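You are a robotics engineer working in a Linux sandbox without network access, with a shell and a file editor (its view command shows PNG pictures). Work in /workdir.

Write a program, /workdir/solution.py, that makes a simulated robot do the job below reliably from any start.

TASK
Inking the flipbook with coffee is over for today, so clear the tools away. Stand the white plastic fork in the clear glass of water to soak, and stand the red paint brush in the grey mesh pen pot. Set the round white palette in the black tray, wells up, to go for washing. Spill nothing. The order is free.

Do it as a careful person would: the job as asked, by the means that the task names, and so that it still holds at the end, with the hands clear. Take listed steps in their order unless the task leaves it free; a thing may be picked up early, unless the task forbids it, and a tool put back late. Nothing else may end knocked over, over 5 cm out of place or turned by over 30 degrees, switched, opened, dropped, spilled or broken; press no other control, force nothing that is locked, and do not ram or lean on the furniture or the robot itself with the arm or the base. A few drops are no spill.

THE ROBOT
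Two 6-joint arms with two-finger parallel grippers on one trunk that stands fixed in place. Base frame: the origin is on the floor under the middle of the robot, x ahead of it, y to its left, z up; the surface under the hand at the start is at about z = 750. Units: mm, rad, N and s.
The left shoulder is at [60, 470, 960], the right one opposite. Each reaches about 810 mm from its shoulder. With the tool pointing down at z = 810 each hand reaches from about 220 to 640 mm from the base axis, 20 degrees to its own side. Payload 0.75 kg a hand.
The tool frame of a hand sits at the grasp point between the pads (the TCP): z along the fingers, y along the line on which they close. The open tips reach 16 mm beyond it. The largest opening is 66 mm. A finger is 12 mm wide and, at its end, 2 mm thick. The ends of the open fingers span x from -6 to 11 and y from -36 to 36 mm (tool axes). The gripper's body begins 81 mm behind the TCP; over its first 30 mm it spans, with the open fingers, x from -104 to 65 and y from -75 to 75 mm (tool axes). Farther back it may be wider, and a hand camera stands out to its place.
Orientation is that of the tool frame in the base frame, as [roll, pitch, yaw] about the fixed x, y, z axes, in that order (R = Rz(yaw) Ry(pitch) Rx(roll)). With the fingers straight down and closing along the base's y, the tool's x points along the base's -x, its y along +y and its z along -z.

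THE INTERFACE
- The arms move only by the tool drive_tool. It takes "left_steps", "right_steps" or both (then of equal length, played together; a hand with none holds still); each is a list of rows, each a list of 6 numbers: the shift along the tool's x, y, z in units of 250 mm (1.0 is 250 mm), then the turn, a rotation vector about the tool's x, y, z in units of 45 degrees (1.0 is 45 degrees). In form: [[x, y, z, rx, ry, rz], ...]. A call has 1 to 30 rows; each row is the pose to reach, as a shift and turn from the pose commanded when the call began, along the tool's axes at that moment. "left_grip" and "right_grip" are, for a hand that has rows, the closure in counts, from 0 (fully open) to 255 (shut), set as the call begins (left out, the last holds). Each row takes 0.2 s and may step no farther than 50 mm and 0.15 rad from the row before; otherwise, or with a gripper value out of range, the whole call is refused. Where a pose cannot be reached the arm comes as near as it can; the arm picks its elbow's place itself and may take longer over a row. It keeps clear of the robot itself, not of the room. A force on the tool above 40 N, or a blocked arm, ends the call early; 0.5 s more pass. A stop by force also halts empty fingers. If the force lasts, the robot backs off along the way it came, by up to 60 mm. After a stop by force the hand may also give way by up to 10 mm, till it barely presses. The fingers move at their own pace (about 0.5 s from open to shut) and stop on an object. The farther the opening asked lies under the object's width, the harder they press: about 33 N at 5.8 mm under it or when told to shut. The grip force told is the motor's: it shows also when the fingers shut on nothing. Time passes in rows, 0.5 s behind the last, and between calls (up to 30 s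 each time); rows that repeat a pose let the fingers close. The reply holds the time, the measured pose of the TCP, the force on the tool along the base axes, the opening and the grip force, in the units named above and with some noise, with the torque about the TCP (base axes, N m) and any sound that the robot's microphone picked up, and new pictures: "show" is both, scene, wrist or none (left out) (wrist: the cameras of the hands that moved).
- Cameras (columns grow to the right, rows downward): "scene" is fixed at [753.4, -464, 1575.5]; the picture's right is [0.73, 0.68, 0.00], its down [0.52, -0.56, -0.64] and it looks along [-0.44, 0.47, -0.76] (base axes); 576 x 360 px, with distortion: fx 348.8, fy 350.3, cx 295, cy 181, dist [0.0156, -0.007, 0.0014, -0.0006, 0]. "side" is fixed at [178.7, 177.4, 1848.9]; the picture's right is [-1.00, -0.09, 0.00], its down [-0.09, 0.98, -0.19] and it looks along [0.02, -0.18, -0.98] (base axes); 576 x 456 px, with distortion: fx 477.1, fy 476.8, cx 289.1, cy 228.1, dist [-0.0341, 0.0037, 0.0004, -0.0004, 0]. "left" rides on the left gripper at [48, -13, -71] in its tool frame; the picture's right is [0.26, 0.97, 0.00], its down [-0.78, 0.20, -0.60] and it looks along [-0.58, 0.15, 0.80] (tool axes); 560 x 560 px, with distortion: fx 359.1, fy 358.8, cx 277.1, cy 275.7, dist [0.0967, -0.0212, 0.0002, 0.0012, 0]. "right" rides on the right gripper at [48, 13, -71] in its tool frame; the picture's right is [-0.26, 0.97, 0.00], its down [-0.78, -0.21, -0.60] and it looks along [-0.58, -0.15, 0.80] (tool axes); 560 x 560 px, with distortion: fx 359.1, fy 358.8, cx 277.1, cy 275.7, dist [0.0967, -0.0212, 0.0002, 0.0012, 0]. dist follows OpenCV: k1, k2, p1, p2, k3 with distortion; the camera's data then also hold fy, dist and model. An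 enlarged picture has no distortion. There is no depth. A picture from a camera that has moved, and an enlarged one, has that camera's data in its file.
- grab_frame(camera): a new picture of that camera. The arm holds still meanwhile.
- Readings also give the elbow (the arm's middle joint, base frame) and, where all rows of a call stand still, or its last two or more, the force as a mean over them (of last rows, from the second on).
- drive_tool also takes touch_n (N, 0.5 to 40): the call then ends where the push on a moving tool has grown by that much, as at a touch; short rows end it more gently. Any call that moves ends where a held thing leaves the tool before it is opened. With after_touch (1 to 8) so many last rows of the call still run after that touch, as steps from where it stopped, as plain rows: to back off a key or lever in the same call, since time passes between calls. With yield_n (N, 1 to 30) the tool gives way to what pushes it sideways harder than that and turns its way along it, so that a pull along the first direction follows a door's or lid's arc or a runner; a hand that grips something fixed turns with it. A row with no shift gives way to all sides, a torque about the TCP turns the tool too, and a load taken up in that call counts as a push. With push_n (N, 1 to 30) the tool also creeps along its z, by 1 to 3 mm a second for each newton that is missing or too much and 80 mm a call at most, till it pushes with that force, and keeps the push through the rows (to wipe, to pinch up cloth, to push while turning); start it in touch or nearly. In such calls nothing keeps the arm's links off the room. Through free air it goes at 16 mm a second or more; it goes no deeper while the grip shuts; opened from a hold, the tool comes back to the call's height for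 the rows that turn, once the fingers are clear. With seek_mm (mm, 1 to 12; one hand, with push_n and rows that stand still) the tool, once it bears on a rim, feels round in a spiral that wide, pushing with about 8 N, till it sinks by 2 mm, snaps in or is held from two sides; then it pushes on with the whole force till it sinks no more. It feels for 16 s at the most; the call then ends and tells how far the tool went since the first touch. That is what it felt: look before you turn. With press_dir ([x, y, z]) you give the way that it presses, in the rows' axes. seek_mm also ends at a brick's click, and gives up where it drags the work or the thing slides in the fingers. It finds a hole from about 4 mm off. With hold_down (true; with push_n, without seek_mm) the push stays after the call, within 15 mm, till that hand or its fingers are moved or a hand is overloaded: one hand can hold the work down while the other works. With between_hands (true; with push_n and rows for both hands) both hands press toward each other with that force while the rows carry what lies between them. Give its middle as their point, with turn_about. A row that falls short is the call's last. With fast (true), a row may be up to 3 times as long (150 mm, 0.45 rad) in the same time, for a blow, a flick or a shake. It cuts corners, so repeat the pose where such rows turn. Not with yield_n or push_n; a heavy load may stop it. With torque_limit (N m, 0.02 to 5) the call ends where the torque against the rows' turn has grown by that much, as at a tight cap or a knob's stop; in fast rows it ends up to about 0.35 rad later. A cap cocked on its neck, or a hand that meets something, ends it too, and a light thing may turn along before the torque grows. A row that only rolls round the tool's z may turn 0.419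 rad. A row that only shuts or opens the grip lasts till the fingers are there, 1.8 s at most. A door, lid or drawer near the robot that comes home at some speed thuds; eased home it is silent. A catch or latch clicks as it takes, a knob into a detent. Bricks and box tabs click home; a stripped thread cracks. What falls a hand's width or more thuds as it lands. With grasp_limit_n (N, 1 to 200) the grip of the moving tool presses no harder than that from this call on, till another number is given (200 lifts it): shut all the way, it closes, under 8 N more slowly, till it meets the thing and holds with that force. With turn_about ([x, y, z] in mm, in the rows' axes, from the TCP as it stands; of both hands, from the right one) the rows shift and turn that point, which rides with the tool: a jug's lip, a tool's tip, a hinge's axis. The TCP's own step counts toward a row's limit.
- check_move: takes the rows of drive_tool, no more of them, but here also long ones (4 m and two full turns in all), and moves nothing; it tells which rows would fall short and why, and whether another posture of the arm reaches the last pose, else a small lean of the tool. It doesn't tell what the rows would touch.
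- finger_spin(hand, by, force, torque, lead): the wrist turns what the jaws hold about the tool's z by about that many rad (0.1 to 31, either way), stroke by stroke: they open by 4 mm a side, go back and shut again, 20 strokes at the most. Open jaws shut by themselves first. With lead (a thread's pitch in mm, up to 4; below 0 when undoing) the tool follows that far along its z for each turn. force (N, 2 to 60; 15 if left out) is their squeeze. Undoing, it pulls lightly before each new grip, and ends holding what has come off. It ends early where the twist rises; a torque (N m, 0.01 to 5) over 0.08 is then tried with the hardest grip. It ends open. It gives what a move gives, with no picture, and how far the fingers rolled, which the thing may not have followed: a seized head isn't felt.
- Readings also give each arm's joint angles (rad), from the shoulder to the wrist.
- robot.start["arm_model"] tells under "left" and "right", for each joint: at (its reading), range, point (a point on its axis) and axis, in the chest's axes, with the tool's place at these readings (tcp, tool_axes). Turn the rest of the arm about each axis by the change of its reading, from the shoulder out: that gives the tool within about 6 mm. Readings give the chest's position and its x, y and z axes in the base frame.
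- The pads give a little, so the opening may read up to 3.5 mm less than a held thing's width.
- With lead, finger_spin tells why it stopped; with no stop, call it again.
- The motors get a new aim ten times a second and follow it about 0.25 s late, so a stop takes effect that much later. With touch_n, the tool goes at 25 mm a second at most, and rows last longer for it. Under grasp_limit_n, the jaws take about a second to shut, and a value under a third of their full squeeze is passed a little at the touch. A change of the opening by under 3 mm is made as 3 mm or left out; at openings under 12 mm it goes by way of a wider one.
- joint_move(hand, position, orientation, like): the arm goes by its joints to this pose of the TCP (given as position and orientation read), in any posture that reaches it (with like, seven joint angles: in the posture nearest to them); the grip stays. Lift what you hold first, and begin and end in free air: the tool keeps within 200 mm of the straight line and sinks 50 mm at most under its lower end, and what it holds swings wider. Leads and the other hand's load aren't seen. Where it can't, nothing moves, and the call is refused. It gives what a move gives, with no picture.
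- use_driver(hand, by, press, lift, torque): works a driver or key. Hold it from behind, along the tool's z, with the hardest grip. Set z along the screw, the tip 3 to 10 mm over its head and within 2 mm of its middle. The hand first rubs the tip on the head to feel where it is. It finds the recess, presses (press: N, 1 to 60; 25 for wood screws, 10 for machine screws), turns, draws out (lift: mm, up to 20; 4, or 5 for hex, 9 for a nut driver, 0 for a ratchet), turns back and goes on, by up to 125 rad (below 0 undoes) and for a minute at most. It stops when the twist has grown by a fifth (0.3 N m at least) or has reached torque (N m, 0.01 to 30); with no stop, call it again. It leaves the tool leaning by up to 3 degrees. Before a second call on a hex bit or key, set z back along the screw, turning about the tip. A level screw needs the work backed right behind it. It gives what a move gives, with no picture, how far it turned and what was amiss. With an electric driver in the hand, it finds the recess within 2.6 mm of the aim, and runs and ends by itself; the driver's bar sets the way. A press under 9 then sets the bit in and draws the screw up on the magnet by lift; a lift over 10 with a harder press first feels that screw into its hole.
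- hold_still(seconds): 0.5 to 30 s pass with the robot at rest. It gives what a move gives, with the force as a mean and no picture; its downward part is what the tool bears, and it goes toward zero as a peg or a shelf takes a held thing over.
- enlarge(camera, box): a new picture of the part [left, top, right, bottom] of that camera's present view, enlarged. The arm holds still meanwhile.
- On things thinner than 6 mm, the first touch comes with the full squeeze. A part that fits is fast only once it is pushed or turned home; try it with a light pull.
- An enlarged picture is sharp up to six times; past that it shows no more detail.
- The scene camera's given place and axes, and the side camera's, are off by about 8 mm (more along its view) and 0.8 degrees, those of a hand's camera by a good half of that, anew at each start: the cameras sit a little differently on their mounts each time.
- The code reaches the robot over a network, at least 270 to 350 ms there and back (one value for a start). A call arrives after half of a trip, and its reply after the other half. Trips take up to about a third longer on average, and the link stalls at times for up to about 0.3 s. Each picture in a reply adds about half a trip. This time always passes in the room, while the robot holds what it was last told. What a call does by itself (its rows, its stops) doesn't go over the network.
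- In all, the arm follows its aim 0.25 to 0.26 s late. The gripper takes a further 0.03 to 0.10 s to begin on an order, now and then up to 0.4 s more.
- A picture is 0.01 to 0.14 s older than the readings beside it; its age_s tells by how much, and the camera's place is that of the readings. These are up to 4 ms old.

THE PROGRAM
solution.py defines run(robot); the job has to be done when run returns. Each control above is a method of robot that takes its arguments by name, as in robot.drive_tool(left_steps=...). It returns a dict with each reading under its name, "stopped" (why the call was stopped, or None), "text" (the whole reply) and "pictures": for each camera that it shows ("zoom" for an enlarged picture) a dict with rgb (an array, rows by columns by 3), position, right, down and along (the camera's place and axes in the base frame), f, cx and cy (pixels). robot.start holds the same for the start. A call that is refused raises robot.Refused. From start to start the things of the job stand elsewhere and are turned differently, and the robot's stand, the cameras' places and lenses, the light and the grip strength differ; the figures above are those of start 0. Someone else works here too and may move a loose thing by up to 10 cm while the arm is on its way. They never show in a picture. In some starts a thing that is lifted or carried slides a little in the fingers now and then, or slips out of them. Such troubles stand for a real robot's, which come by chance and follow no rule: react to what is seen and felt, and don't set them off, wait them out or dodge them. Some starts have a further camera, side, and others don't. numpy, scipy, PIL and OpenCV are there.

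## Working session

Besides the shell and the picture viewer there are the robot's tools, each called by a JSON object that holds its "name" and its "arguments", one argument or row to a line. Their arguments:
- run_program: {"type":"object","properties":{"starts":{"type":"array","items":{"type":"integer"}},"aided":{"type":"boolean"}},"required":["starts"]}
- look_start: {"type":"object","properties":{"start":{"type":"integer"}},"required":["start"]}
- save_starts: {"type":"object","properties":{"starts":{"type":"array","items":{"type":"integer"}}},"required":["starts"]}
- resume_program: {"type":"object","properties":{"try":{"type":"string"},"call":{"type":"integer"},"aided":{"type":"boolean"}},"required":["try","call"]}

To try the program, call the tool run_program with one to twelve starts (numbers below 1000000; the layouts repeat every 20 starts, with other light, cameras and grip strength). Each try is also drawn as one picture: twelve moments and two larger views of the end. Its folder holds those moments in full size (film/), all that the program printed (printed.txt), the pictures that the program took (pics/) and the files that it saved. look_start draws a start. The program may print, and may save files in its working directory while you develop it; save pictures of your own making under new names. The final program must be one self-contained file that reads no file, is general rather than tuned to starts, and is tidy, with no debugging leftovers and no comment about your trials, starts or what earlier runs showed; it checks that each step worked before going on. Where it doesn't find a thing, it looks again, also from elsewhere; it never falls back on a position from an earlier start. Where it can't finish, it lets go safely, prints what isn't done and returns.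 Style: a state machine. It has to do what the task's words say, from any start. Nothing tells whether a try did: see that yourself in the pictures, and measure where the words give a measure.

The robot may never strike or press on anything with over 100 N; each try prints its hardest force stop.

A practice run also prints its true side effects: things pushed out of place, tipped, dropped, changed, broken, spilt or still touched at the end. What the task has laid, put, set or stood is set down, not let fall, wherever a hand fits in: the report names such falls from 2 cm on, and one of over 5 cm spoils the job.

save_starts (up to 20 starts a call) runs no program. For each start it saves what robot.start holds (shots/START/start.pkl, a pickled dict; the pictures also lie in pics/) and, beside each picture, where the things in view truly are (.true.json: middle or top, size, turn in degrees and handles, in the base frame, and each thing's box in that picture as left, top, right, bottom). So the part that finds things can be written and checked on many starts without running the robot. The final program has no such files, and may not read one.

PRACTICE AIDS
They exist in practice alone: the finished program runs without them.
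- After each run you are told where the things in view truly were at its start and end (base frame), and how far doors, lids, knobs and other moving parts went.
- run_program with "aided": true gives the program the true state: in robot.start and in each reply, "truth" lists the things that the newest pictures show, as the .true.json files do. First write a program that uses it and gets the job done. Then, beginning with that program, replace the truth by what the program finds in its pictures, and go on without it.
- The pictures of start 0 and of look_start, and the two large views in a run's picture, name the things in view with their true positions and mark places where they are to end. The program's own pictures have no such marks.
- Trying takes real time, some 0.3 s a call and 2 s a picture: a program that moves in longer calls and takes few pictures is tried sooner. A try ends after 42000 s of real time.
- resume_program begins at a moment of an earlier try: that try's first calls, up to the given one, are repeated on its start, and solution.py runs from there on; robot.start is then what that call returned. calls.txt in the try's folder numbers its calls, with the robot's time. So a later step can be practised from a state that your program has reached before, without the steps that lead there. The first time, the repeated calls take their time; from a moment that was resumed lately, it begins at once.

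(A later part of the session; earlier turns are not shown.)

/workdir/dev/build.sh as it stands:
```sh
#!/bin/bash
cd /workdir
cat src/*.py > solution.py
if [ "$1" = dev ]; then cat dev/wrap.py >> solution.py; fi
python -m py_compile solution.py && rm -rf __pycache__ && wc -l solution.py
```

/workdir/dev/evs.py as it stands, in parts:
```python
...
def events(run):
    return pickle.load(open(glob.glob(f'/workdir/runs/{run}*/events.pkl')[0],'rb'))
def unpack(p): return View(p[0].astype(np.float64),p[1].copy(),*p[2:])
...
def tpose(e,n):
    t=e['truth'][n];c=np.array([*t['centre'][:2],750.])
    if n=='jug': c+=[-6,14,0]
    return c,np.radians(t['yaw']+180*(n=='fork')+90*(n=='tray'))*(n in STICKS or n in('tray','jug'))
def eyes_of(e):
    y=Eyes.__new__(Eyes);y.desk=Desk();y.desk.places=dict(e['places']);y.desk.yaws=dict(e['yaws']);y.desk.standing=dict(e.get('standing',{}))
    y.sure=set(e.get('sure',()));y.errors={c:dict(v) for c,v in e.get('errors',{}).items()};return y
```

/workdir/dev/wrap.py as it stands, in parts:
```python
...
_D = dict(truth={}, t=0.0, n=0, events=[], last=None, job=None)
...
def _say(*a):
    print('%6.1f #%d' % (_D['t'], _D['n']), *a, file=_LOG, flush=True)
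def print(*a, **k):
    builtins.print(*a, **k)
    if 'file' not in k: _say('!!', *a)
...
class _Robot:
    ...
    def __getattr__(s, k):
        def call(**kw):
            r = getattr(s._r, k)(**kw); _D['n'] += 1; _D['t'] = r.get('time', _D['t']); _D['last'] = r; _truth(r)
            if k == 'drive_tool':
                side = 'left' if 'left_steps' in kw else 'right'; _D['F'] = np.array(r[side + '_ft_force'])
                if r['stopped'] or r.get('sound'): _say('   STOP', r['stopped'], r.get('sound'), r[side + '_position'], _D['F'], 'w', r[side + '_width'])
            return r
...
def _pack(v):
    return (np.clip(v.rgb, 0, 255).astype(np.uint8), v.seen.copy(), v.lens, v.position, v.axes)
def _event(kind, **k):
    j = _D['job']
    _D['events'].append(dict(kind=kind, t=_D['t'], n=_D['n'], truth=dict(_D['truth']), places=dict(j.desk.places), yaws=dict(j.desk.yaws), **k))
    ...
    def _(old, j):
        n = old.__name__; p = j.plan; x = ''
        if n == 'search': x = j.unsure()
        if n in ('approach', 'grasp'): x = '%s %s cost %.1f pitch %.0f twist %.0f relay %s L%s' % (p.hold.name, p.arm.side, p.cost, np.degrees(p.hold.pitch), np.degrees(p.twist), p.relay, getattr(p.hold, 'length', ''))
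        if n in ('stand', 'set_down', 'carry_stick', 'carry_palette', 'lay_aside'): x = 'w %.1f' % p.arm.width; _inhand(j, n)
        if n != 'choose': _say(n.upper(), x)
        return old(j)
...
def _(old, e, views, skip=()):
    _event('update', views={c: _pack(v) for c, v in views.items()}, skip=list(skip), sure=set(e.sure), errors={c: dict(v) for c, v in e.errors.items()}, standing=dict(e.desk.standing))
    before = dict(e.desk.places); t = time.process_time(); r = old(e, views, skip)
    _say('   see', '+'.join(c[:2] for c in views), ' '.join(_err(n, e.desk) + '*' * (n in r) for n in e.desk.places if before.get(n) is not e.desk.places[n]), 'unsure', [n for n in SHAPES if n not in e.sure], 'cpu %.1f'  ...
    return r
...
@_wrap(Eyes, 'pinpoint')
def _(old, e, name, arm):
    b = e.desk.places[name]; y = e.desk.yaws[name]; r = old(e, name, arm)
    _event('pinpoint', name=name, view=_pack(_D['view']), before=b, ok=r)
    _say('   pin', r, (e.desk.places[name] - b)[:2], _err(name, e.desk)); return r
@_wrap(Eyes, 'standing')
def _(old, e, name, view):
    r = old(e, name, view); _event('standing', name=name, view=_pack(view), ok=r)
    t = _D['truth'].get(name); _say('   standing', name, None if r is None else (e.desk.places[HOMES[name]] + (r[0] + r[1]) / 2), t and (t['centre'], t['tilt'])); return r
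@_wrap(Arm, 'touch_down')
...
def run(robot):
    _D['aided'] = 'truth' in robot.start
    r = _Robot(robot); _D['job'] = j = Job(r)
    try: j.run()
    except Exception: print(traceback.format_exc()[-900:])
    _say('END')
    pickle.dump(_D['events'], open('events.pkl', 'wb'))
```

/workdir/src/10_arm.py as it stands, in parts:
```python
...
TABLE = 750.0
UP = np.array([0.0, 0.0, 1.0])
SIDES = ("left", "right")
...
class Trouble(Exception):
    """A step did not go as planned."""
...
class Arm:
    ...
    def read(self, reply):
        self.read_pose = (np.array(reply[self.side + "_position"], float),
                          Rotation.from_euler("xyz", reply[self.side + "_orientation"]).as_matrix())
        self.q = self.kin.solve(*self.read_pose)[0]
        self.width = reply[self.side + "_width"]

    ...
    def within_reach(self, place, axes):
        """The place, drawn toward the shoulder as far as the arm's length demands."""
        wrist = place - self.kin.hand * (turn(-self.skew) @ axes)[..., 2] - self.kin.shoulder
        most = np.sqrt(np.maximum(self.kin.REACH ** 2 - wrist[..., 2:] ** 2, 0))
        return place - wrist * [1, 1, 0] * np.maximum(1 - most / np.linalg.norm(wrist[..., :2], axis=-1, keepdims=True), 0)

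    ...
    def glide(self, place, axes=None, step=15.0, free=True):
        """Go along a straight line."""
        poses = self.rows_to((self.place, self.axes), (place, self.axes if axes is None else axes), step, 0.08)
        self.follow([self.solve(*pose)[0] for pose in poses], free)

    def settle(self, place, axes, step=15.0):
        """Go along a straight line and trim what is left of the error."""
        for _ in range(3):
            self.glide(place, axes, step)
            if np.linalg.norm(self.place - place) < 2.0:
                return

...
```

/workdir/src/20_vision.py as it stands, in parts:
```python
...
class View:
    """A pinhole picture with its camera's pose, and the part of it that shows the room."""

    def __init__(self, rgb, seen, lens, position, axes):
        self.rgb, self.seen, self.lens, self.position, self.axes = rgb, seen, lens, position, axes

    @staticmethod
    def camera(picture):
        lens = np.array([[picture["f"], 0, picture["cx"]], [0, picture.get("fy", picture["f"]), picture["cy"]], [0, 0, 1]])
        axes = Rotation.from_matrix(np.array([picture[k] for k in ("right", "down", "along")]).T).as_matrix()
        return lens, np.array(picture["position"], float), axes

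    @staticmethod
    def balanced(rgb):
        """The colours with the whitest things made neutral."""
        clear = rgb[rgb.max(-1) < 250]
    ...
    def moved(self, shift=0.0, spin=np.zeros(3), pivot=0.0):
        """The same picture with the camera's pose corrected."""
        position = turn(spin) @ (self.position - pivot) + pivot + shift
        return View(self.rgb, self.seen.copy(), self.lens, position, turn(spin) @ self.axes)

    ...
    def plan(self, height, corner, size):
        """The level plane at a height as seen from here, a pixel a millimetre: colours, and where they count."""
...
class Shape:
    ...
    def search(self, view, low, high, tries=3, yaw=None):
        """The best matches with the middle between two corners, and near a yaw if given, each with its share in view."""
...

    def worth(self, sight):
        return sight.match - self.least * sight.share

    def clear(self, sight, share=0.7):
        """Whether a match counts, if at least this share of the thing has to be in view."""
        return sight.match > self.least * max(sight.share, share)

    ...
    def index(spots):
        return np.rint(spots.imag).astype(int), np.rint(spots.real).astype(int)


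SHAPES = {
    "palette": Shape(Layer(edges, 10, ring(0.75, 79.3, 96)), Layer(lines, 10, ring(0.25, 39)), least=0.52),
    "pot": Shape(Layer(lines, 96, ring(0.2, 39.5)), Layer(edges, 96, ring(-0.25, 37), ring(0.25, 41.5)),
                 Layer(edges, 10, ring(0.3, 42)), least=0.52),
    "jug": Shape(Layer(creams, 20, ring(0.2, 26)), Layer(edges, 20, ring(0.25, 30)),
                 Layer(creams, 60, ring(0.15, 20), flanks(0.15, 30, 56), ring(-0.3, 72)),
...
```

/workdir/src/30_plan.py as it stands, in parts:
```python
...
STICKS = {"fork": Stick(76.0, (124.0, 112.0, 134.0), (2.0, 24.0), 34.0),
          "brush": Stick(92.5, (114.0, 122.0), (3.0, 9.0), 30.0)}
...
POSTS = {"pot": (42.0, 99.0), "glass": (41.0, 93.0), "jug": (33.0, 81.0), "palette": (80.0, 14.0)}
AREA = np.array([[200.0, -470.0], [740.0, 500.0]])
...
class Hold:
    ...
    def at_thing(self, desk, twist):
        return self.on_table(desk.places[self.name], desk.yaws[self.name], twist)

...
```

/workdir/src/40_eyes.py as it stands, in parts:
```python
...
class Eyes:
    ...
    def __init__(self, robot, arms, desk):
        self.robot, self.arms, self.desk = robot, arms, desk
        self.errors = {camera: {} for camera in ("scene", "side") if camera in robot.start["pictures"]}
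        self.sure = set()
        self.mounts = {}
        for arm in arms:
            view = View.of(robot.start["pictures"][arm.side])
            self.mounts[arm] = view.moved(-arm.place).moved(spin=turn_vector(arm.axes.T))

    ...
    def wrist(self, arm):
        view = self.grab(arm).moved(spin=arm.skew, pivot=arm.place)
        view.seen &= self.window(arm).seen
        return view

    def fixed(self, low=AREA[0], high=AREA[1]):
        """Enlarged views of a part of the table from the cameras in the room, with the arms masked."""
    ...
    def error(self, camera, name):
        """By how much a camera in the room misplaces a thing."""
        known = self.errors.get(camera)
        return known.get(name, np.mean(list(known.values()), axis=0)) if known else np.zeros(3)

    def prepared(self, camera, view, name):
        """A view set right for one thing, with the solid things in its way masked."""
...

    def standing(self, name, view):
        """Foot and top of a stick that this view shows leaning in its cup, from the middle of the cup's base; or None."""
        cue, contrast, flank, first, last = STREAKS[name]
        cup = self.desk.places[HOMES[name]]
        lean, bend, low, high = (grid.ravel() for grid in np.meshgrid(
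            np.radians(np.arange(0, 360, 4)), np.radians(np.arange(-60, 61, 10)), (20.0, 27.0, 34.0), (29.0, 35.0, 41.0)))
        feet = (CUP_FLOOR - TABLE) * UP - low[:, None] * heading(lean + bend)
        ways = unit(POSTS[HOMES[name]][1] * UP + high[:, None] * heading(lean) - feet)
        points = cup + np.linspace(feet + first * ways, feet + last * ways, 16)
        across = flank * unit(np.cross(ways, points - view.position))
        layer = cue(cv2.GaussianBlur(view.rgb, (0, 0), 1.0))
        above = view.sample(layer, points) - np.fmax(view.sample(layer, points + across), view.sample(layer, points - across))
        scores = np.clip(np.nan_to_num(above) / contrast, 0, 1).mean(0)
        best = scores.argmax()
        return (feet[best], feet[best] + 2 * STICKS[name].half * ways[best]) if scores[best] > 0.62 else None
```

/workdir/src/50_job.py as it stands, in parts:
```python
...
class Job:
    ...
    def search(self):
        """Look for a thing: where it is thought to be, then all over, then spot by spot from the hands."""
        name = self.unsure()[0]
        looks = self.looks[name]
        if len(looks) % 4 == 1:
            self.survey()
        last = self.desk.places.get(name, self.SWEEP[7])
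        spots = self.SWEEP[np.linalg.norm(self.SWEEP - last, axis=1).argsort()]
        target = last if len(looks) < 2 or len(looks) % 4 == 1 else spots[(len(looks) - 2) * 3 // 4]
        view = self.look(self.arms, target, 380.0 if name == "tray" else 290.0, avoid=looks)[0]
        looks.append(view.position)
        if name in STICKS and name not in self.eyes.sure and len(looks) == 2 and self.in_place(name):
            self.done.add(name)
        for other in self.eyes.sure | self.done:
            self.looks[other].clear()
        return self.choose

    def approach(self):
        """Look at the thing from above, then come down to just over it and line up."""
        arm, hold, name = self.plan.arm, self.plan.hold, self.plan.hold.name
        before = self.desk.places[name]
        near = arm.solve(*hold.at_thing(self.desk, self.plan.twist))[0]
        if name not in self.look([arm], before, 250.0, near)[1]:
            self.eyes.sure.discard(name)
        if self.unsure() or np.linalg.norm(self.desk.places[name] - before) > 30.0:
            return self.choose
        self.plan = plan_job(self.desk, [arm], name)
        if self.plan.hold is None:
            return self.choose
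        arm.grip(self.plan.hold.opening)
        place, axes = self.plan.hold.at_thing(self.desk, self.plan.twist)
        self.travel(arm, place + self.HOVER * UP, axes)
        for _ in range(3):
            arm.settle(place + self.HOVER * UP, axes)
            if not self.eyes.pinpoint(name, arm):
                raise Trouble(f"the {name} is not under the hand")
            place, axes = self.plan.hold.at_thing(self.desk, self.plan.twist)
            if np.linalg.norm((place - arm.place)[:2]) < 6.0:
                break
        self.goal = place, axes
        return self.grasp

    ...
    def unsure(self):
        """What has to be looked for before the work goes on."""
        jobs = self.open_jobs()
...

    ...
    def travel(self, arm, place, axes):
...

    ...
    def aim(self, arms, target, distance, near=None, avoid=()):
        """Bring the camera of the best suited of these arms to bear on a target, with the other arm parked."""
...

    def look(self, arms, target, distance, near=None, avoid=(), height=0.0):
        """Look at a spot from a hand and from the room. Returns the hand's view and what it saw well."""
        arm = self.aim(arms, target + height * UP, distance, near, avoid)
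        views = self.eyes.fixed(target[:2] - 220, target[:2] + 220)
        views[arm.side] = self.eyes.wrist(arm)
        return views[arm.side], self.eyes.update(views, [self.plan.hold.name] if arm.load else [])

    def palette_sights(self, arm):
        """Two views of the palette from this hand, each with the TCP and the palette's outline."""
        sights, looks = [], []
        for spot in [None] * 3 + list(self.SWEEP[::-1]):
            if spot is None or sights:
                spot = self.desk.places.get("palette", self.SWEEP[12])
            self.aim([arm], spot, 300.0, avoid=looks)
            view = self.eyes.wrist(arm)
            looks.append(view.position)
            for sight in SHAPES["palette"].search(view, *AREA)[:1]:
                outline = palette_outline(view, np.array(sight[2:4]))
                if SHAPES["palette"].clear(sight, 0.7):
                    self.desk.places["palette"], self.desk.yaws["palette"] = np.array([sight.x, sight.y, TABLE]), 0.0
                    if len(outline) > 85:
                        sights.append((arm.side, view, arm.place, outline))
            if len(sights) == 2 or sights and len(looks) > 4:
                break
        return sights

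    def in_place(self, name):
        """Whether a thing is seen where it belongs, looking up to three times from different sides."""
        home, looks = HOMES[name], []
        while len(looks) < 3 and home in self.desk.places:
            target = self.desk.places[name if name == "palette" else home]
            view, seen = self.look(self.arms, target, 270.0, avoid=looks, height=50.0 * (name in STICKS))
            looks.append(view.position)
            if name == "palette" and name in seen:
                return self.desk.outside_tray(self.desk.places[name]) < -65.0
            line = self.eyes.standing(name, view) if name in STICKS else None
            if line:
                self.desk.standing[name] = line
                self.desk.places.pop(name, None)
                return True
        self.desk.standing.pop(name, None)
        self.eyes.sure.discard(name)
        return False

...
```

View /workdir/dev/g.png

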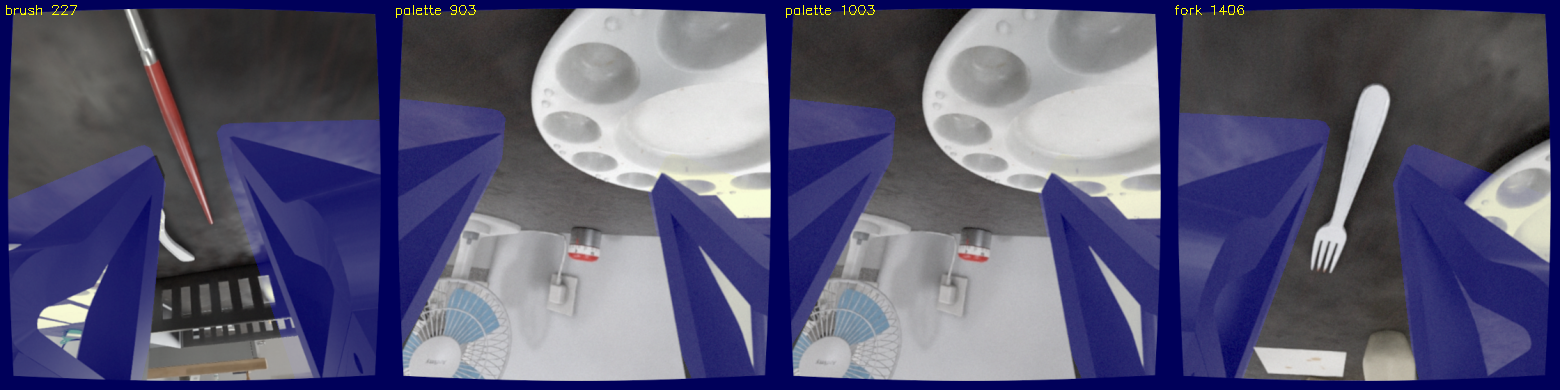

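```bash
cd /workdir && python - <<'E'
import re
p='src/40_eyes.py'; s=open(p).read()
s=s.replace('''        self.errors = {camera: {} for camera in ("scene", "side") if camera in robot.start["pictures"]}
        self.sure = set()
''','''        self.errors = {camera: {} for camera in ("scene", "side") if camera in robot.start["pictures"]}
        self.reports = {camera: {} for camera in self.errors}
        self.sure, self.latest = set(), set()
''')
a=s.index('    @staticmethod\n    def judge'); b=s.index('    def standing')
s=s[:a]+'''    def crowded(self, name, spot):
        """Whether a thing at this spot would stand inside another."""
        return name in POSTS and any(
            np.linalg.norm(self.desk.places[other][:2] - spot) < POSTS[name][0] + POSTS[other][0] - 30
            for other in set(POSTS) & set(self.desk.places) - {name})

    @staticmethod
    def judge(name, views, spot, reach):
        """How much the views speak for a thing being near a spot, and the best match in each."""
        shape, sights = SHAPES[name], {}
        for camera, view in views.items():
            rises = (0.0, -7.0, 7.0) if camera in SIDES and name in POSTS else (0.0,)
            if sight := shape.fit(view, spot, reach, rises):
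                sights[camera] = sight
        worth = sum(max(shape.worth(sight), -0.1) * (2 if camera in SIDES else 1) for camera, sight in sights.items())
        return worth if any(map(shape.clear, sights.values())) else min(worth, 0.0), sights

    def find(self, name, views):
        """The matches for a thing in the views: where it was, or else where it may have got to."""
        shape, old = SHAPES[name], self.desk.places.get(name)
        needed, area = 0.0, AREA
        if old is not None:
            worth, sights = self.judge(name, views, old[:2], 35.0)
            if worth > 0:
                return sights
            if any(sight.share > 0.75 and self.near(camera, views[camera], old) for camera, sight in sights.items()):
                self.sure.discard(name)
            elif name in self.sure:
                needed, area = 0.25, np.clip(old[:2] + [[-130], [130]], *AREA + [[-30], [30]])
            else:
                needed = 0.1
        spots = [np.array([sight.x, sight.y]) for view in views.values() for sight in shape.search(view, *area)
                 if sight.match > 0.85 * shape.least * max(sight.share, 0.7)]
        reach = 20.0 if all(self.errors.values()) else 40.0
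        verdicts = [self.judge(name, views, spot, reach) for spot in spots if not self.crowded(name, spot)]
        worth, sights = max(verdicts, key=lambda verdict: verdict[0], default=(0.0, {}))
        return sights if worth > needed else {}

    def locate(self, name, views):
        """Bring a thing's place up to date. Returns whether a hand's camera saw it well."""
        views = {camera: self.prepared(camera, view, name) for camera, view in views.items()}
        sights = {camera: sight for camera, sight in self.find(name, views).items() if SHAPES[name].clear(sight)}
        places = {camera: np.array([sight.x, sight.y, TABLE]) for camera, sight in sights.items()}
        for camera in set(places) & set(self.reports):
            self.reports[camera][name] = places[camera] + self.error(camera, name)
        near = [camera for camera, sight in sights.items()
                if self.near(camera, views[camera], places[camera]) and (name not in STICKS or sight.share > 0.9)]
        old = self.desk.places.get(name, np.inf)
        if not near and (not places or any(np.linalg.norm(place - old) < 20.0 for place in places.values())):
            return False
        best = max(near or sights, key=sights.get)
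        self.desk.places[name], self.desk.yaws[name] = places[best], sights[best].yaw
        self.sure.discard(name)
        if near:
            self.sure.add(name)
            for camera, reports in self.reports.items():
                if np.linalg.norm(reports.get(name, np.inf) - places[best]) < 38.0:
                    self.errors[camera][name] = reports[name] - places[best]
        return bool(near)

    @staticmethod
    def near(camera, view, place):
        """Whether a view is a hand's, and close and steep enough to place a thing within about a centimetre."""
        return camera in SIDES and np.sum((view.position - place) ** 2) / (view.position[2] - TABLE) < 620.0

    def update(self, views, skip=()):
        """Locate all that should be on the table. Returns what a hand's camera saw well."""
        self.latest = {name for name in SHAPES if name not in skip and name not in self.desk.standing and self.locate(name, views)}
        return self.latest

    def pinpoint(self, name, view):
        """Place a thing from just above it; what was seen together with it moves along. Returns whether it is there."""
        shape, old = SHAPES[name], self.desk.places[name]
        sight = shape.fit(view, old[:2], 22.0, np.arange(-9.0, 10.0, 3.0), self.desk.yaws[name] if name in STICKS else None)
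        if not sight or not shape.clear(sight, 0.22):
            return False
        shift = np.array([sight.x, sight.y, TABLE]) - old
        for other in self.latest & set(self.desk.places) | {name}:
            self.desk.places[other] = self.desk.places[other] + shift
        self.desk.yaws[name] = sight.yaw
        return True

'''+s[b:]
open(p,'w').write(s)

p='src/20_vision.py'; s=open(p).read()
s=s.replace('''    def worth(self, sight):''','''    def fit(self, view, spot, reach, rises, yaw=None):
        """The best match near a spot, if the camera may be higher than it is read by any of these rises."""
        sights = [(self.worth(sight) - 0.0003 * rise ** 2, sight) for rise in rises
                  for sight in self.search(view.moved(rise * UP), spot - reach, spot + reach, 1, yaw)]
        return max(sights)[1] if sights else None

    def worth(self, sight):''')
open(p,'w').write(s)

p='src/50_job.py'; s=open(p).read()
s=s.replace('''        self.travel(arm, place + self.HOVER * UP, axes)
        for _ in range(3):
            arm.settle(place + self.HOVER * UP, axes)
            if not self.eyes.pinpoint(name, arm):
                raise Trouble(f"the {name} is not under the hand")
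            place, axes = self.plan.hold.at_thing(self.desk, self.plan.twist)
            if np.linalg.norm((place - arm.place)[:2]) < 6.0:
                break
''','''        self.travel(arm, arm.within_reach(place + 75 * UP, axes), axes)
        for _ in range(4):
            if not self.eyes.pinpoint(name, self.eyes.wrist(arm)):
                raise Trouble(f"the {name} is not under the hand")
            place, axes = self.plan.hold.at_thing(self.desk, self.plan.twist)
            if np.linalg.norm(place + self.HOVER * UP - arm.place) < 8.0:
                break
            arm.glide(arm.within_reach(np.append(place[:2], arm.place[2]), axes), axes)
            arm.settle(place + self.HOVER * UP, axes, 10.0)
''')
s=s.replace('''        view = self.look(self.arms, target, 380.0 if name == "tray" else 290.0, avoid=looks)[0]''',
'''        view = self.look(self.arms, target, 380.0 if name == "tray" else 290.0, avoid=looks, room=False)[0]''')
s=s.replace('''    def look(self, arms, target, distance, near=None, avoid=(), height=0.0):
        """Look at a spot from a hand and from the room. Returns the hand's view and what it saw well."""
        arm = self.aim(arms, target + height * UP, distance, near, avoid)
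        views = self.eyes.fixed(target[:2] - 220, target[:2] + 220)
''','''    def look(self, arms, target, distance, near=None, avoid=(), height=0.0, room=True):
        """Look at a spot from a hand, and from the room too if asked. Returns the hand's view and what it saw well."""
        arm = self.aim(arms, target + height * UP, distance, near, avoid)
        views = self.eyes.fixed(target[:2] - 220, target[:2] + 220) if room else {}
''')
s=s.replace('''avoid=looks, height=50.0 * (name in STICKS))''','''avoid=looks, height=50.0 * (name in STICKS), room=False)''')
s=s.replace('''                if SHAPES["palette"].clear(sight, 0.7):''','''                if sight.match > 0.7 * SHAPES["palette"].least:''')
open(p,'w').write(s)

p='dev/wrap.py'; s=open(p).read()
s=s.replace('''def _(old, e, name, arm):
    b = e.desk.places[name]; y = e.desk.yaws[name]; r = old(e, name, arm)
    _event('pinpoint', name=name, view=_pack(_D['view']), before=b, ok=r)''','''def _(old, e, name, view):
    b = e.desk.places[name]; y = e.desk.yaws[name]; r = old(e, name, view)
    _event('pinpoint', name=name, view=_pack(view), before=b, yaw=y, ok=r)''')
s=s.replace("errors={c: dict(v) for c, v in e.errors.items()},","errors={c: dict(v) for c, v in e.errors.items()}, reports={c: dict(v) for c, v in e.reports.items()},")
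s=s.replace("""'unsure', [n for n in SHAPES if n not in e.sure], 'cpu""","""'unsure', ','.join(n[:3] for n in SHAPES if n not in e.sure), 'cpu""")
s=s.replace("""        if n == 'search': x = j.unsure()""","""        if n == 'search': x = j.unsure()[0]""")
s=s.replace("""            if k == 'drive_tool':
""","""            _D['pics'] = _D.get('pics', 0) + len(r.get('pictures') or ())
            if k == 'drive_tool':
""")
s=s.replace("_say('END')","_say('END', 'pics', _D['pics'], 'cpu %.0f' % time.process_time())")
open(p,'w').write(s)
p='dev/evs.py'; s=open(p).read()
s=s.replace("y.errors={c:dict(v) for c,v in e.get('errors',{}).items()};","y.errors={c:dict(v) for c,v in e.get('errors',{}).items()};y.reports={c:dict(e.get('reports',{}).get(c,{})) for c in y.errors};y.latest=set();")
open(p,'w').write(s)
E
cat > dev/v3.py <<'E'
from evs import *
E=events(sys.argv[1]); lo,hi=(float(sys.argv[2]),float(sys.argv[3])) if len(sys.argv)>3 else (0,1e9)
for e in E:
    if e['kind']=='update' and lo<=e['t']<=hi:
        y=eyes_of(e);b=dict(y.desk.places);t=time.time()
        r=y.update({c:unpack(p) for c,p in e['views'].items()},e['skip'])
        print('%.0f'%e['t'],'+'.join(c[:2] for c in e['views']),' '.join('%s(%.0f,%.0f)%s'%(n[:3],*(p-tpose(e,n)[0])[:2],'*'*(n in r)) for n,p in y.desk.places.items() if b.get(n) is not p and n in e['truth']),'unsure',','.join(n[:3] for n in SHAPES if n not in y.sure),'%.1fs'%(time.time()-t))
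E
dev/build.sh dev; python dev/v3.py 012 0 560
```

```text
1451 solution.py
18 sc+si pal(-3,-16) pot(1,-17) jug(-4,-15) gla(-3,-15) tra(-2,-18) for(-3,-16) bru(3,-27) unsure pal,pot,jug,gla,tra,for,bru 22.8s
106 sc+si+le pal(-1,2)* unsure pot,jug,gla,tra,for,bru 11.5s
132 sc+si+ri pot(-2,12)* jug(-8,7)* unsure gla,tra,for,bru 9.1s
156 sc+si+le gla(6,5)* for(5,6)* unsure tra,bru 10.6s
170 sc+si+le tra(2,-2)* unsure  4.6s
185 sc+si+le pal(1,6)* for(4,5)* bru(5,1)* unsure  4.4s
212 sc+si+ri for(-12,1)* bru(-11,0)* unsure  4.6s
257 sc+si+ri jug(-9,11)* bru(-13,0) unsure bru 4.1s
276 sc+si+ri for(-11,2)* bru(-12,0)* unsure  3.9s
313 sc+si+ri pot(-9,7)* bru(-13,0)* unsure  3.7s
321 sc+si+ri bru(-10,1)* unsure  3.9s
365 sc+si+ri jug(-10,11)* bru(-11,-2) unsure bru 3.6s
383 sc+si+ri gla(-15,13)* for(-14,2)* bru(-13,0)* unsure  3.9s
393 sc+si+ri pot(-11,9)* gla(6,5) unsure gla 8.2s
412 sc+si  unsure gla 2.5s
427 sc+si+le gla(6,4)* for(5,5)* unsure  7.8s
457 sc+si+ri gla(-11,7)* for(-15,4)* bru(-14,1)* unsure  3.9s
506 sc+si+ri bru(-15,3) unsure bru 3.9s
518 sc+si+ri  unsure gla 3.6s
535 sc+si  unsure gla 2.2s
547 sc+si+ri  unsure gla 2.6s
555 sc+si+ri  unsure gla 4.3s
```

{"name": "run_program", "arguments": {
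  "starts": [2,1,3,5],
  "aided": true
}}

```text
start 2: the program ran to its end; ended at 779 s after 316 calls; force stops 0; side effects: none; picture: runs/013_start2/film.png
truly, at the start (base frame, mm): stained plastic fork middle [492.0, 63.0, 756.0], turned 91.0 degrees; rinsing glass middle [327.0, 90.0, 796.0], turned 170.0 degrees; paint palette middle [640.0, 96.0, 757.0], turned -90.0 degrees; card tray top [420.0, 310.0, 754.0], turned -90.0 degrees; paint brush middle [450.0, -30.0, 753.0], turned 89.0 degrees; pen pot middle [325.0, -212.0, 799.0], turned -149.0 degrees; small coffee jug middle [610.0, -160.0, 790.0], turned -65.0 degrees; paper napkin middle [520.0, -300.0, 750.0], its own corners [[443.0, -250.0, 750.0], [470.0, -377.0, 750.0], [597.0, -350.0, 751.0], [570.0, -223.0, 751.0]], 100% lying open; card tray middle [420.0, 310.0, 782.0], turned -90.0 degrees
truly, at the end (base frame, mm): stained plastic fork middle [346.0, 93.0, 821.0], turned -5.0 degrees; rinsing glass middle [327.0, 90.0, 796.0], turned 170.0 degrees; paint palette middle [469.0, 289.0, 761.0], turned -140.0 degrees; card tray top [420.0, 310.0, 754.0], turned -90.0 degrees; paint brush middle [335.0, -229.0, 830.0], turned 115.0 degrees; pen pot middle [325.0, -212.0, 799.0], turned -149.0 degrees; card tray middle [420.0, 310.0, 783.0], turned -90.0 degrees; pencil middle [400.0, 662.0, 754.0], turned -90.0 degrees
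truly, parts that move: desk fan vanes turns from 0 (shut) to 180 (open) degrees: 0 at the start, 0 to 0 on the way, 0 at the end; desk fan speed dial turns from 0 (shut) to 120 (open) degrees: 0 at the start, 0 to 0 on the way, 0 at the end; dial turns from 0 (shut) to 355 (open) degrees: 0 at the start, 0 to 0 on the way, 0 at the end; key lamp switch turns from -8 (shut) to 8 (open) degrees: 8 at the start, 8 to 8 on the way, 8 at the end; light pad power key slides from 0 (shut) to 2 (open) mm: -0 at the start, -0 to -0 on the way, -0 at the end
In 'grasp': the left arm stopped: stopped in row 8 (left hand): the held thing left the tool; the commanded pose is now the measured one.
In 'grasp': the brush is not between the fingers.
In 'grasp': the brush is not between the fingers.
The fork is in the glass.
The brush is in the pot.
The palette is in the tray.

start 1: the program ran to its end; ended at 511 s after 191 calls; force stops 0; side effects: none; picture: runs/013_start1/film.png
truly, at the start (base frame, mm): stained plastic fork middle [445.0, -107.0, 756.0], turned 101.0 degrees; rinsing glass middle [339.0, -135.0, 796.0], turned -80.0 degrees; paint palette middle [590.0, -55.0, 757.0], turned -90.0 degrees; card tray top [370.0, 160.0, 754.0], turned -90.0 degrees; paint brush middle [598.0, -201.0, 753.0], turned 0.0 degrees; pen pot middle [259.0, -245.0, 799.0], turned -77.0 degrees; card tray middle [370.0, 160.0, 782.0], turned -90.0 degrees; small coffee jug middle [560.0, -310.0, 790.0], turned -65.0 degrees; paper napkin middle [470.0, -450.0, 750.0], its own corners [[393.0, -400.0, 750.0], [420.0, -527.0, 750.0], [547.0, -500.0, 751.0], [520.0, -373.0, 751.0]], 100% lying open; finished card middle [606.0, 137.0, 750.0], its own corners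 [[557.0, 213.0, 750.0], [558.0, 61.0, 750.0], [655.0, 61.0, 750.0], [653.0, 214.0, 750.0]], 100% lying open; light pad power key middle [603.0, 317.0, 759.0], slid to -0.0 (shut 0.0, open 2.0); half-inked card middle [520.0, 400.0, 759.0], its own corners [[472.0, 476.0, 759.0], [472.0, 324.0, 759.0], [568.0, 324.0, 759.0], [568.0, 476.0, 759.0]], 100% lying open
truly, at the end (base frame, mm): stained plastic fork middle [331.0, -118.0, 821.0], turned 123.0 degrees; rinsing glass middle [339.0, -135.0, 796.0], turned -80.0 degrees; paint palette middle [377.0, 147.0, 761.0], turned -67.0 degrees; card tray top [370.0, 160.0, 754.0], turned -90.0 degrees; paint brush middle [240.0, -242.0, 830.0], turned -12.0 degrees; pen pot middle [259.0, -245.0, 799.0], turned -77.0 degrees; pencil middle [350.0, 512.0, 754.0], turned -90.0 degrees; paper napkin middle [470.0, -450.0, 750.0], its own corners [[393.0, -400.0, 750.0], [420.0, -527.0, 750.0], [547.0, -500.0, 751.0], [520.0, -373.0, 751.0]], 100% lying open; eraser middle [470.0, 590.0, 755.0], turned -20.0 degrees; half-inked card middle [520.0, 400.0, 759.0], its own corners [[472.0, 476.0, 759.0], [472.0, 324.0, 759.0], [568.0, 324.0, 759.0], [568.0, 476.0, 759.0]], 100% lying open; light pad middle [525.0, 420.0, 754.0], turned -90.0 degrees
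truly, parts that move: light pad power key slides from 0 (shut) to 2 (open) mm: -0 at the start, -0 to -0 on the way, -0 at the end; key lamp switch turns from -8 (shut) to 8 (open) degrees: 8 at the start, 8 to 8 on the way, 8 at the end; desk fan vanes turns from 0 (shut) to 180 (open) degrees: 0 at the start, 0 to 0 on the way, 0 at the end; dial turns from 0 (shut) to 355 (open) degrees: 0 at the start, 0 to 0 on the way, 0 at the end; desk fan speed dial turns from 0 (shut) to 120 (open) degrees: 0 at the start, 0 to 0 on the way, 0 at the end
The fork is in the glass.
The brush is in the pot.
The palette is in the tray.

start 3: the program ran to its end; ended at 573 s after 219 calls; force stops 0; side effects: none; picture: runs/013_start3/film.png
truly, at the start (base frame, mm): stained plastic fork middle [428.0, -76.0, 756.0], turned -96.0 degrees; rinsing glass middle [420.0, 62.0, 796.0], turned 14.0 degrees; paint palette middle [590.0, 46.0, 757.0], turned -90.0 degrees; card tray top [370.0, 260.0, 754.0], turned -90.0 degrees; paint brush middle [445.0, -263.0, 754.0], turned -114.0 degrees; pen pot middle [290.0, -240.0, 799.0], turned -93.0 degrees; card tray middle [370.0, 260.0, 782.0], turned -90.0 degrees; small coffee jug middle [560.0, -210.0, 790.0], turned -65.0 degrees; paper napkin middle [470.0, -350.0, 750.0], its own corners [[393.0, -300.0, 750.0], [420.0, -427.0, 750.0], [547.0, -400.0, 751.0], [520.0, -273.0, 751.0]], 100% lying open; finished card middle [606.0, 237.0, 750.0], its own corners [[557.0, 313.0, 750.0], [558.0, 161.0, 750.0], [655.0, 162.0, 750.0], [653.0, 314.0, 750.0]], 100% lying open
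truly, at the end (base frame, mm): stained plastic fork middle [437.0, 68.0, 820.0], turned 24.0 degrees; rinsing glass middle [420.0, 62.0, 796.0], turned 14.0 degrees; paint palette middle [359.0, 270.0, 761.0], turned -168.0 degrees; card tray top [365.0, 262.0, 754.0], turned -91.0 degrees; paint brush middle [285.0, -246.0, 831.0], turned -57.0 degrees; pen pot middle [297.0, -261.0, 799.0], turned -94.0 degrees; pencil middle [350.0, 612.0, 754.0], turned -90.0 degrees; card tray middle [365.0, 262.0, 783.0], turned -91.0 degrees; paper napkin middle [470.0, -350.0, 750.0], its own corners [[393.0, -300.0, 750.0], [420.0, -427.0, 750.0], [547.0, -400.0, 751.0], [520.0, -273.0, 751.0]], 100% lying open; half-inked card middle [520.0, 500.0, 759.0], its own corners [[472.0, 576.0, 759.0], [472.0, 424.0, 759.0], [568.0, 424.0, 759.0], [568.0, 576.0, 759.0]], 100% lying open; light pad middle [525.0, 520.0, 754.0], turned -90.0 degrees; wrapped pack of cards middle [560.0, -490.0, 762.0], turned -10.0 degrees; eraser middle [470.0, 690.0, 755.0], turned -20.0 degrees
truly, parts that move: light pad power key slides from 0 (shut) to 2 (open) mm: -0 at the start, -0 to -0 on the way, -0 at the end; key lamp switch turns from -8 (shut) to 8 (open) degrees: 8 at the start, 8 to 8 on the way, 8 at the end; desk fan vanes turns from 0 (shut) to 180 (open) degrees: 0 at the start, 0 to 0 on the way, 0 at the end; dial turns from 0 (shut) to 355 (open) degrees: 0 at the start, 0 to 0 on the way, 0 at the end; desk fan speed dial turns from 0 (shut) to 120 (open) degrees: 0 at the start, 0 to 0 on the way, 0 at the end
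The fork is in the glass.
The brush is in the pot.
The palette is in the tray.

start 5: the program ran to its end; ended at 559 s after 211 calls; force stops 0; side effects: none; picture: runs/013_start5/film.png
truly, at the start (base frame, mm): stained plastic fork middle [480.0, 187.0, 756.0], turned 110.0 degrees; rinsing glass middle [341.0, 173.0, 796.0], turned -121.0 degrees; paint palette middle [624.0, 172.0, 757.0], turned 82.0 degrees; card tray top [420.0, 410.0, 754.0], turned -90.0 degrees; paint brush middle [491.0, -110.0, 754.0], turned -63.0 degrees; pen pot middle [259.0, -32.0, 799.0], turned 171.0 degrees; small coffee jug middle [610.0, -60.0, 790.0], turned -65.0 degrees; card tray middle [420.0, 410.0, 782.0], turned -90.0 degrees; paper napkin middle [520.0, -200.0, 750.0], its own corners [[443.0, -150.0, 750.0], [470.0, -277.0, 750.0], [597.0, -250.0, 751.0], [570.0, -123.0, 751.0]], 100% lying open
truly, at the end (base frame, mm): stained plastic fork middle [324.0, 165.0, 820.0], turned -161.0 degrees; rinsing glass middle [341.0, 173.0, 796.0], turned -121.0 degrees; paint palette middle [451.0, 399.0, 761.0], turned 132.0 degrees; card tray top [420.0, 410.0, 754.0], turned -90.0 degrees; paint brush middle [250.0, -15.0, 831.0], turned -50.0 degrees; pen pot middle [259.0, -32.0, 799.0], turned 171.0 degrees; card tray middle [420.0, 410.0, 783.0], turned -90.0 degrees; mug middle [570.0, -700.0, 957.0], turned 110.0 degrees
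truly, parts that move: desk fan vanes turns from 0 (shut) to 180 (open) degrees: 0 at the start, 0 to 0 on the way, 0 at the end; desk fan speed dial turns from 0 (shut) to 120 (open) degrees: 0 at the start, 0 to 0 on the way, 0 at the end; key lamp switch turns from -8 (shut) to 8 (open) degrees: 8 at the start, 8 to 8 on the way, 8 at the end; dial turns from 0 (shut) to 355 (open) degrees: 0 at the start, 0 to 0 on the way, 0 at the end; light pad power key slides from 0 (shut) to 2 (open) mm: -0 at the start, -0 to -0 on the way, -0 at the end
The fork is in the glass.
The brush is in the pot.
The palette is in the tray.
```

```bash
cd /workdir; cp solution.py dev/sol_013.py; grep -v -E "SEARCH|CHECK" runs/013_start2/log.txt | cut -c1-170 | sed -n 1,200p
```

```text
   0.0 #0 SURVEY 
  18.1 #12    see sc+si pal(-3,-16) pot(1,-17) jug(-10,-1) gla(-3,-15) tra(-2,-18) for(-3,-16/0) bru(3,-27/-1) unsure pal,pot,jug,gla,tra,for,bru cpu 21.8
  18.1 #12 CALIBRATE 
 107.8 #30    skews {'left': array([-1. , -1.9,  0.5]), 'right': array([ 1.2,  2.6, -3.2])} misfit 2.4 [115, 114, 91, 97] [-0.3  1.5]
 110.8 #32    see le pal(-1,2)* bru(6,59/2) unsure pot,jug,gla,tra,for,bru cpu 8.1
 135.7 #36    see ri pot(-2,12)* jug(-14,22)* unsure gla,tra,for,bru cpu 6.6
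 157.8 #40    see le gla(6,5)* for(5,6/1)* unsure tra,bru cpu 3.7
 167.5 #42    see le tra(1,-2)* unsure bru cpu 3.8
 178.2 #44    see le for(5,8/1)* bru(6,59/-178)* unsure  cpu 2.9
 178.2 #44 APPROACH palette left cost 2.4 pitch 37 twist 310 relay False L
 195.4 #51    see sc+si+le pal(4,11)* for(7,8/2)* unsure  cpu 4.3
 212.9 #55    pin True [  3. -15.] pal(7,-4)
 219.8 #60    pin True [-2.  2.] pal(5,-2)
 219.8 #60 GRASP palette left cost 2.4 pitch 37 twist 310 relay False L
 230.0 #67    touch dz 0.1 xy [ 2.1 -0.9] F [-4.9  1.8  5.2]
 233.3 #69    TRUTH palette [639.0, 98.0, 757.0] @232 -> [645.0, 91.0, 758.0] yaw -98.0 tilt 1
 233.3 #69    shut w 40.8 moved [1.1 0.9 0.8]
 236.1 #70    STOP stopped in row 8 (left hand): the held thing left the tool; the commanded pose is now the measured one None [599.5, 58.6, 791.2] [ 3.2 -1.6  0.5] w 0.0
 236.1 #70 !! In 'grasp': the left arm stopped: stopped in row 8 (left hand): the held thing left the tool; the commanded pose is now the measured one.
 236.1 #70 RECOVER 
 248.3 #75    see le for(6,7/2)* pal(2,12)* unsure  cpu 2.8
 248.3 #75 APPROACH palette left cost 2.5 pitch 37 twist 310 relay False L
 254.6 #81    see sc+si+le for(7,6/2)* pal(4,11)* unsure  cpu 4.1
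 271.4 #85    pin True [  0. -14.] pal(4,-3)
 275.5 #88    pin True [0. 0.] pal(4,-3)
 275.5 #88 GRASP palette left cost 3.6 pitch 37 twist 300 relay False L
 285.7 #95    touch dz -0.9 xy [ 2.  -0.4] F [-18.2  12.7  10.3]
 289.0 #97    TRUTH palette [644.0, 91.0, 757.0] @287 -> [650.0, 80.0, 757.0] yaw -110.0 tilt 0
 289.0 #97    shut w 39.5 moved [0.  0.2 0.4]
 291.5 #99    inhand carry_palette palette true-model [ 1.3 -9.7  5.7] tilt 0  yaw -109.0 age 0
 291.5 #99 CARRY_PALETTE w 39.5
 308.2 #111    see sc+si  unsure pal cpu 2.5
 308.2 #112    inhand set_down palette true-model [-2.6 -4.2 -3. ] tilt 2  yaw -139.0 age 0
 308.2 #112 SET_DOWN w 39.5
 325.1 #117    touch dz 3.1 xy [ 2.  -2.3] F [ 3.4  0.9 11. ]
 336.2 #122    see le gla(0,-4)* pal(-4,3)* unsure  cpu 3.1
 336.2 #122 APPROACH fork left cost 2.0 pitch 12 twist 0 relay False L124.0
 346.2 #128    see sc+si+le gla(0,4)* for(2,10/2)* unsure  cpu 4.3
 360.9 #131    pin True [  0. -11.] for(2,-1/1)
 365.1 #134    pin True [0. 0.] for(2,-1/1)
 365.1 #134 GRASP fork left cost 2.1 pitch 12 twist 0 relay False L124.0
 374.1 #140    touch dz 0.2 xy [-0.1 -0.6] F [-7.9  5.1  8.9]
 377.3 #142    shut w 11.2 moved [ 0.8  0.6 -0.1]
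 379.8 #144    inhand carry_stick fork true-model [-1.1  0.3  2.5] tilt 0 model 1 yaw 92.0 age 0
 379.8 #144 CARRY_STICK w 11.2
 391.8 #152    see sc+si+le gla(8,16)* pal(5,26)* unsure for cpu 3.2
 405.1 #155    inhand stand fork true-model [-7.6 -7.7  4.3] tilt 65 model 65 yaw -3.0 age 0
 405.1 #155 STAND w 11.2
 424.1 #162    see le gla(8,15)* tra(2,20)* pal(5,25)* unsure for cpu 1.8
 424.1 #162    standing fork [345.8 110.7 818.6] ([346.0, 93.0, 821.0], 52)
 424.1 #162 APPROACH brush right cost 3.1 pitch 24 twist 0 relay True L115.0
 451.4 #170    see sc+si+ri  unsure for cpu 3.1
 458.9 #172    see ri bru(-10,56/180)* unsure for cpu 2.2
 458.9 #172 APPROACH brush right cost 5.0 pitch -20 twist -15 relay False L114.0
 476.9 #179    see sc+si+ri bru(-2,56/-179)* unsure for cpu 2.9
 496.2 #183    pin True [1. 8.] bru(-1,64/-179)
 500.5 #186    pin True [1. 6.] bru(0,70/-179)
 500.5 #186 GRASP brush right cost 3.0 pitch 24 twist 0 relay True L115.0
 509.6 #192    touch dz 2.2 xy [2.3 1.9] F [-17.  -18.    9.6]
 512.8 #194    shut w 3.9 moved [-0.7 -2.3 -0.3]
 515.3 #196    inhand lay_aside brush true-model [  0.6 -69.7  -3.1] tilt 1 model 1 yaw 90.0 age 0
 515.3 #196 LAY_ASIDE w 3.9
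 527.5 #200    inhand set_down brush true-model [ 53.2 -45.6  -1.9] tilt 1 model 0 yaw 141.0 age 0
 527.5 #200 SET_DOWN w 3.9
 540.2 #209    touch dz -0.8 xy [1.2 1.9] F [-12.6 -10.2   7.3]
 553.5 #216    see ri pot(-12,6)* bru(-53,39/-179)* unsure for cpu 1.5
 553.5 #216 APPROACH brush right cost 0.4 pitch 12 twist 0 relay False L114.0
 569.4 #222    see sc+si+ri bru(-39,42/-180)* unsure for cpu 4.6
 581.4 #225    pin True [-2. -1.] bru(-41,41/-180)
 586.7 #229    pin True [ 0. -1.] bru(-41,40/-179)
 586.7 #229 GRASP brush right cost 0.4 pitch 12 twist 0 relay False L114.0
 595.7 #235    touch dz 0.9 xy [-0.2  0.1] F [-5.4 -4.1 12.3]
 599.3 #237    shut w 2.6 moved [0.4 0.6 0.5]
 599.3 #237 !! In 'grasp': the brush is not between the fingers.
 599.3 #237 RECOVER 
 609.0 #242    see ri jug(-6,21)* bru(-37,38/-179)* unsure for cpu 1.5
 609.0 #242 APPROACH brush right cost 0.4 pitch 12 twist 0 relay False L114.0
 613.8 #247    see sc+si+ri bru(-39,40/-179)* unsure for cpu 2.3
 623.6 #250    pin True [-2. -1.] bru(-41,39/-180)
 628.8 #254    pin True [ 1. -1.] bru(-40,38/-178)
 628.8 #254 GRASP brush right cost 0.4 pitch 12 twist 0 relay False L114.0
 638.2 #260    touch dz 1.0 xy [ 0. -1.] F [-3.5 -3.5 13.6]
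 641.3 #262    shut w 2.9 moved [-0.9  0.8  0.3]
 641.3 #262 !! In 'grasp': the brush is not between the fingers.
 641.3 #262 RECOVER 
 651.0 #267    see ri jug(-5,20)* bru(-1,11/2)* unsure for cpu 1.9
 651.0 #267 APPROACH brush right cost 1.0 pitch 4 twist 0 relay False L114.0
 666.0 #273    see sc+si+ri bru(-3,7/0)* unsure for cpu 7.3
 681.1 #276    pin True [ 1. -5.] bru(-2,2/-0)
 686.4 #280    pin True [ 1. -3.] bru(-1,-1/-1)
 686.4 #280 GRASP brush right cost 1.0 pitch 4 twist 0 relay False L114.0
 696.9 #287    touch dz -0.3 xy [1.2 1.9] F [ 7.1  5.9 14.6]
 700.0 #289    shut w 6.5 moved [ 1.2 -0.3  0.9]
 702.5 #291    inhand carry_stick brush true-model [-2.3 -0.8 -0.5] tilt 1 model 0 yaw 141.0 age 0
 702.5 #291 CARRY_STICK w 6.5
 711.3 #297    see sc+si+ri pot(-11,12)* unsure for,bru cpu 5.0
 724.1 #300    inhand stand brush true-model [ 3.5 -3.3 -1.7] tilt 69 model 65 yaw 111.0 age 0
 724.1 #300 STAND w 6.5
 740.3 #307    see ri pot(-15,13)* unsure for,bru cpu 1.8
 740.3 #307    standing brush [ 320.1 -214.4  833.4] ([335.0, -229.0, 830.0], 56)
 740.3 #307 REVIEW 
 760.5 #312    see le gla(6,5)* unsure for,bru cpu 2.5
 760.5 #312    standing fork [358.1  97.7 819.6] ([346.0, 93.0, 821.0], 52)
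 767.8 #314    see le pal(3,2)* unsure for,bru cpu 1.4
 767.8 #314 FINISH 
 778.8 #316 !! The fork is in the glass.
 778.8 #316 !! The brush is in the pot.
 778.8 #316 !! The palette is in the tray.
 778.8 #316 END pics 103 cpu 133
```

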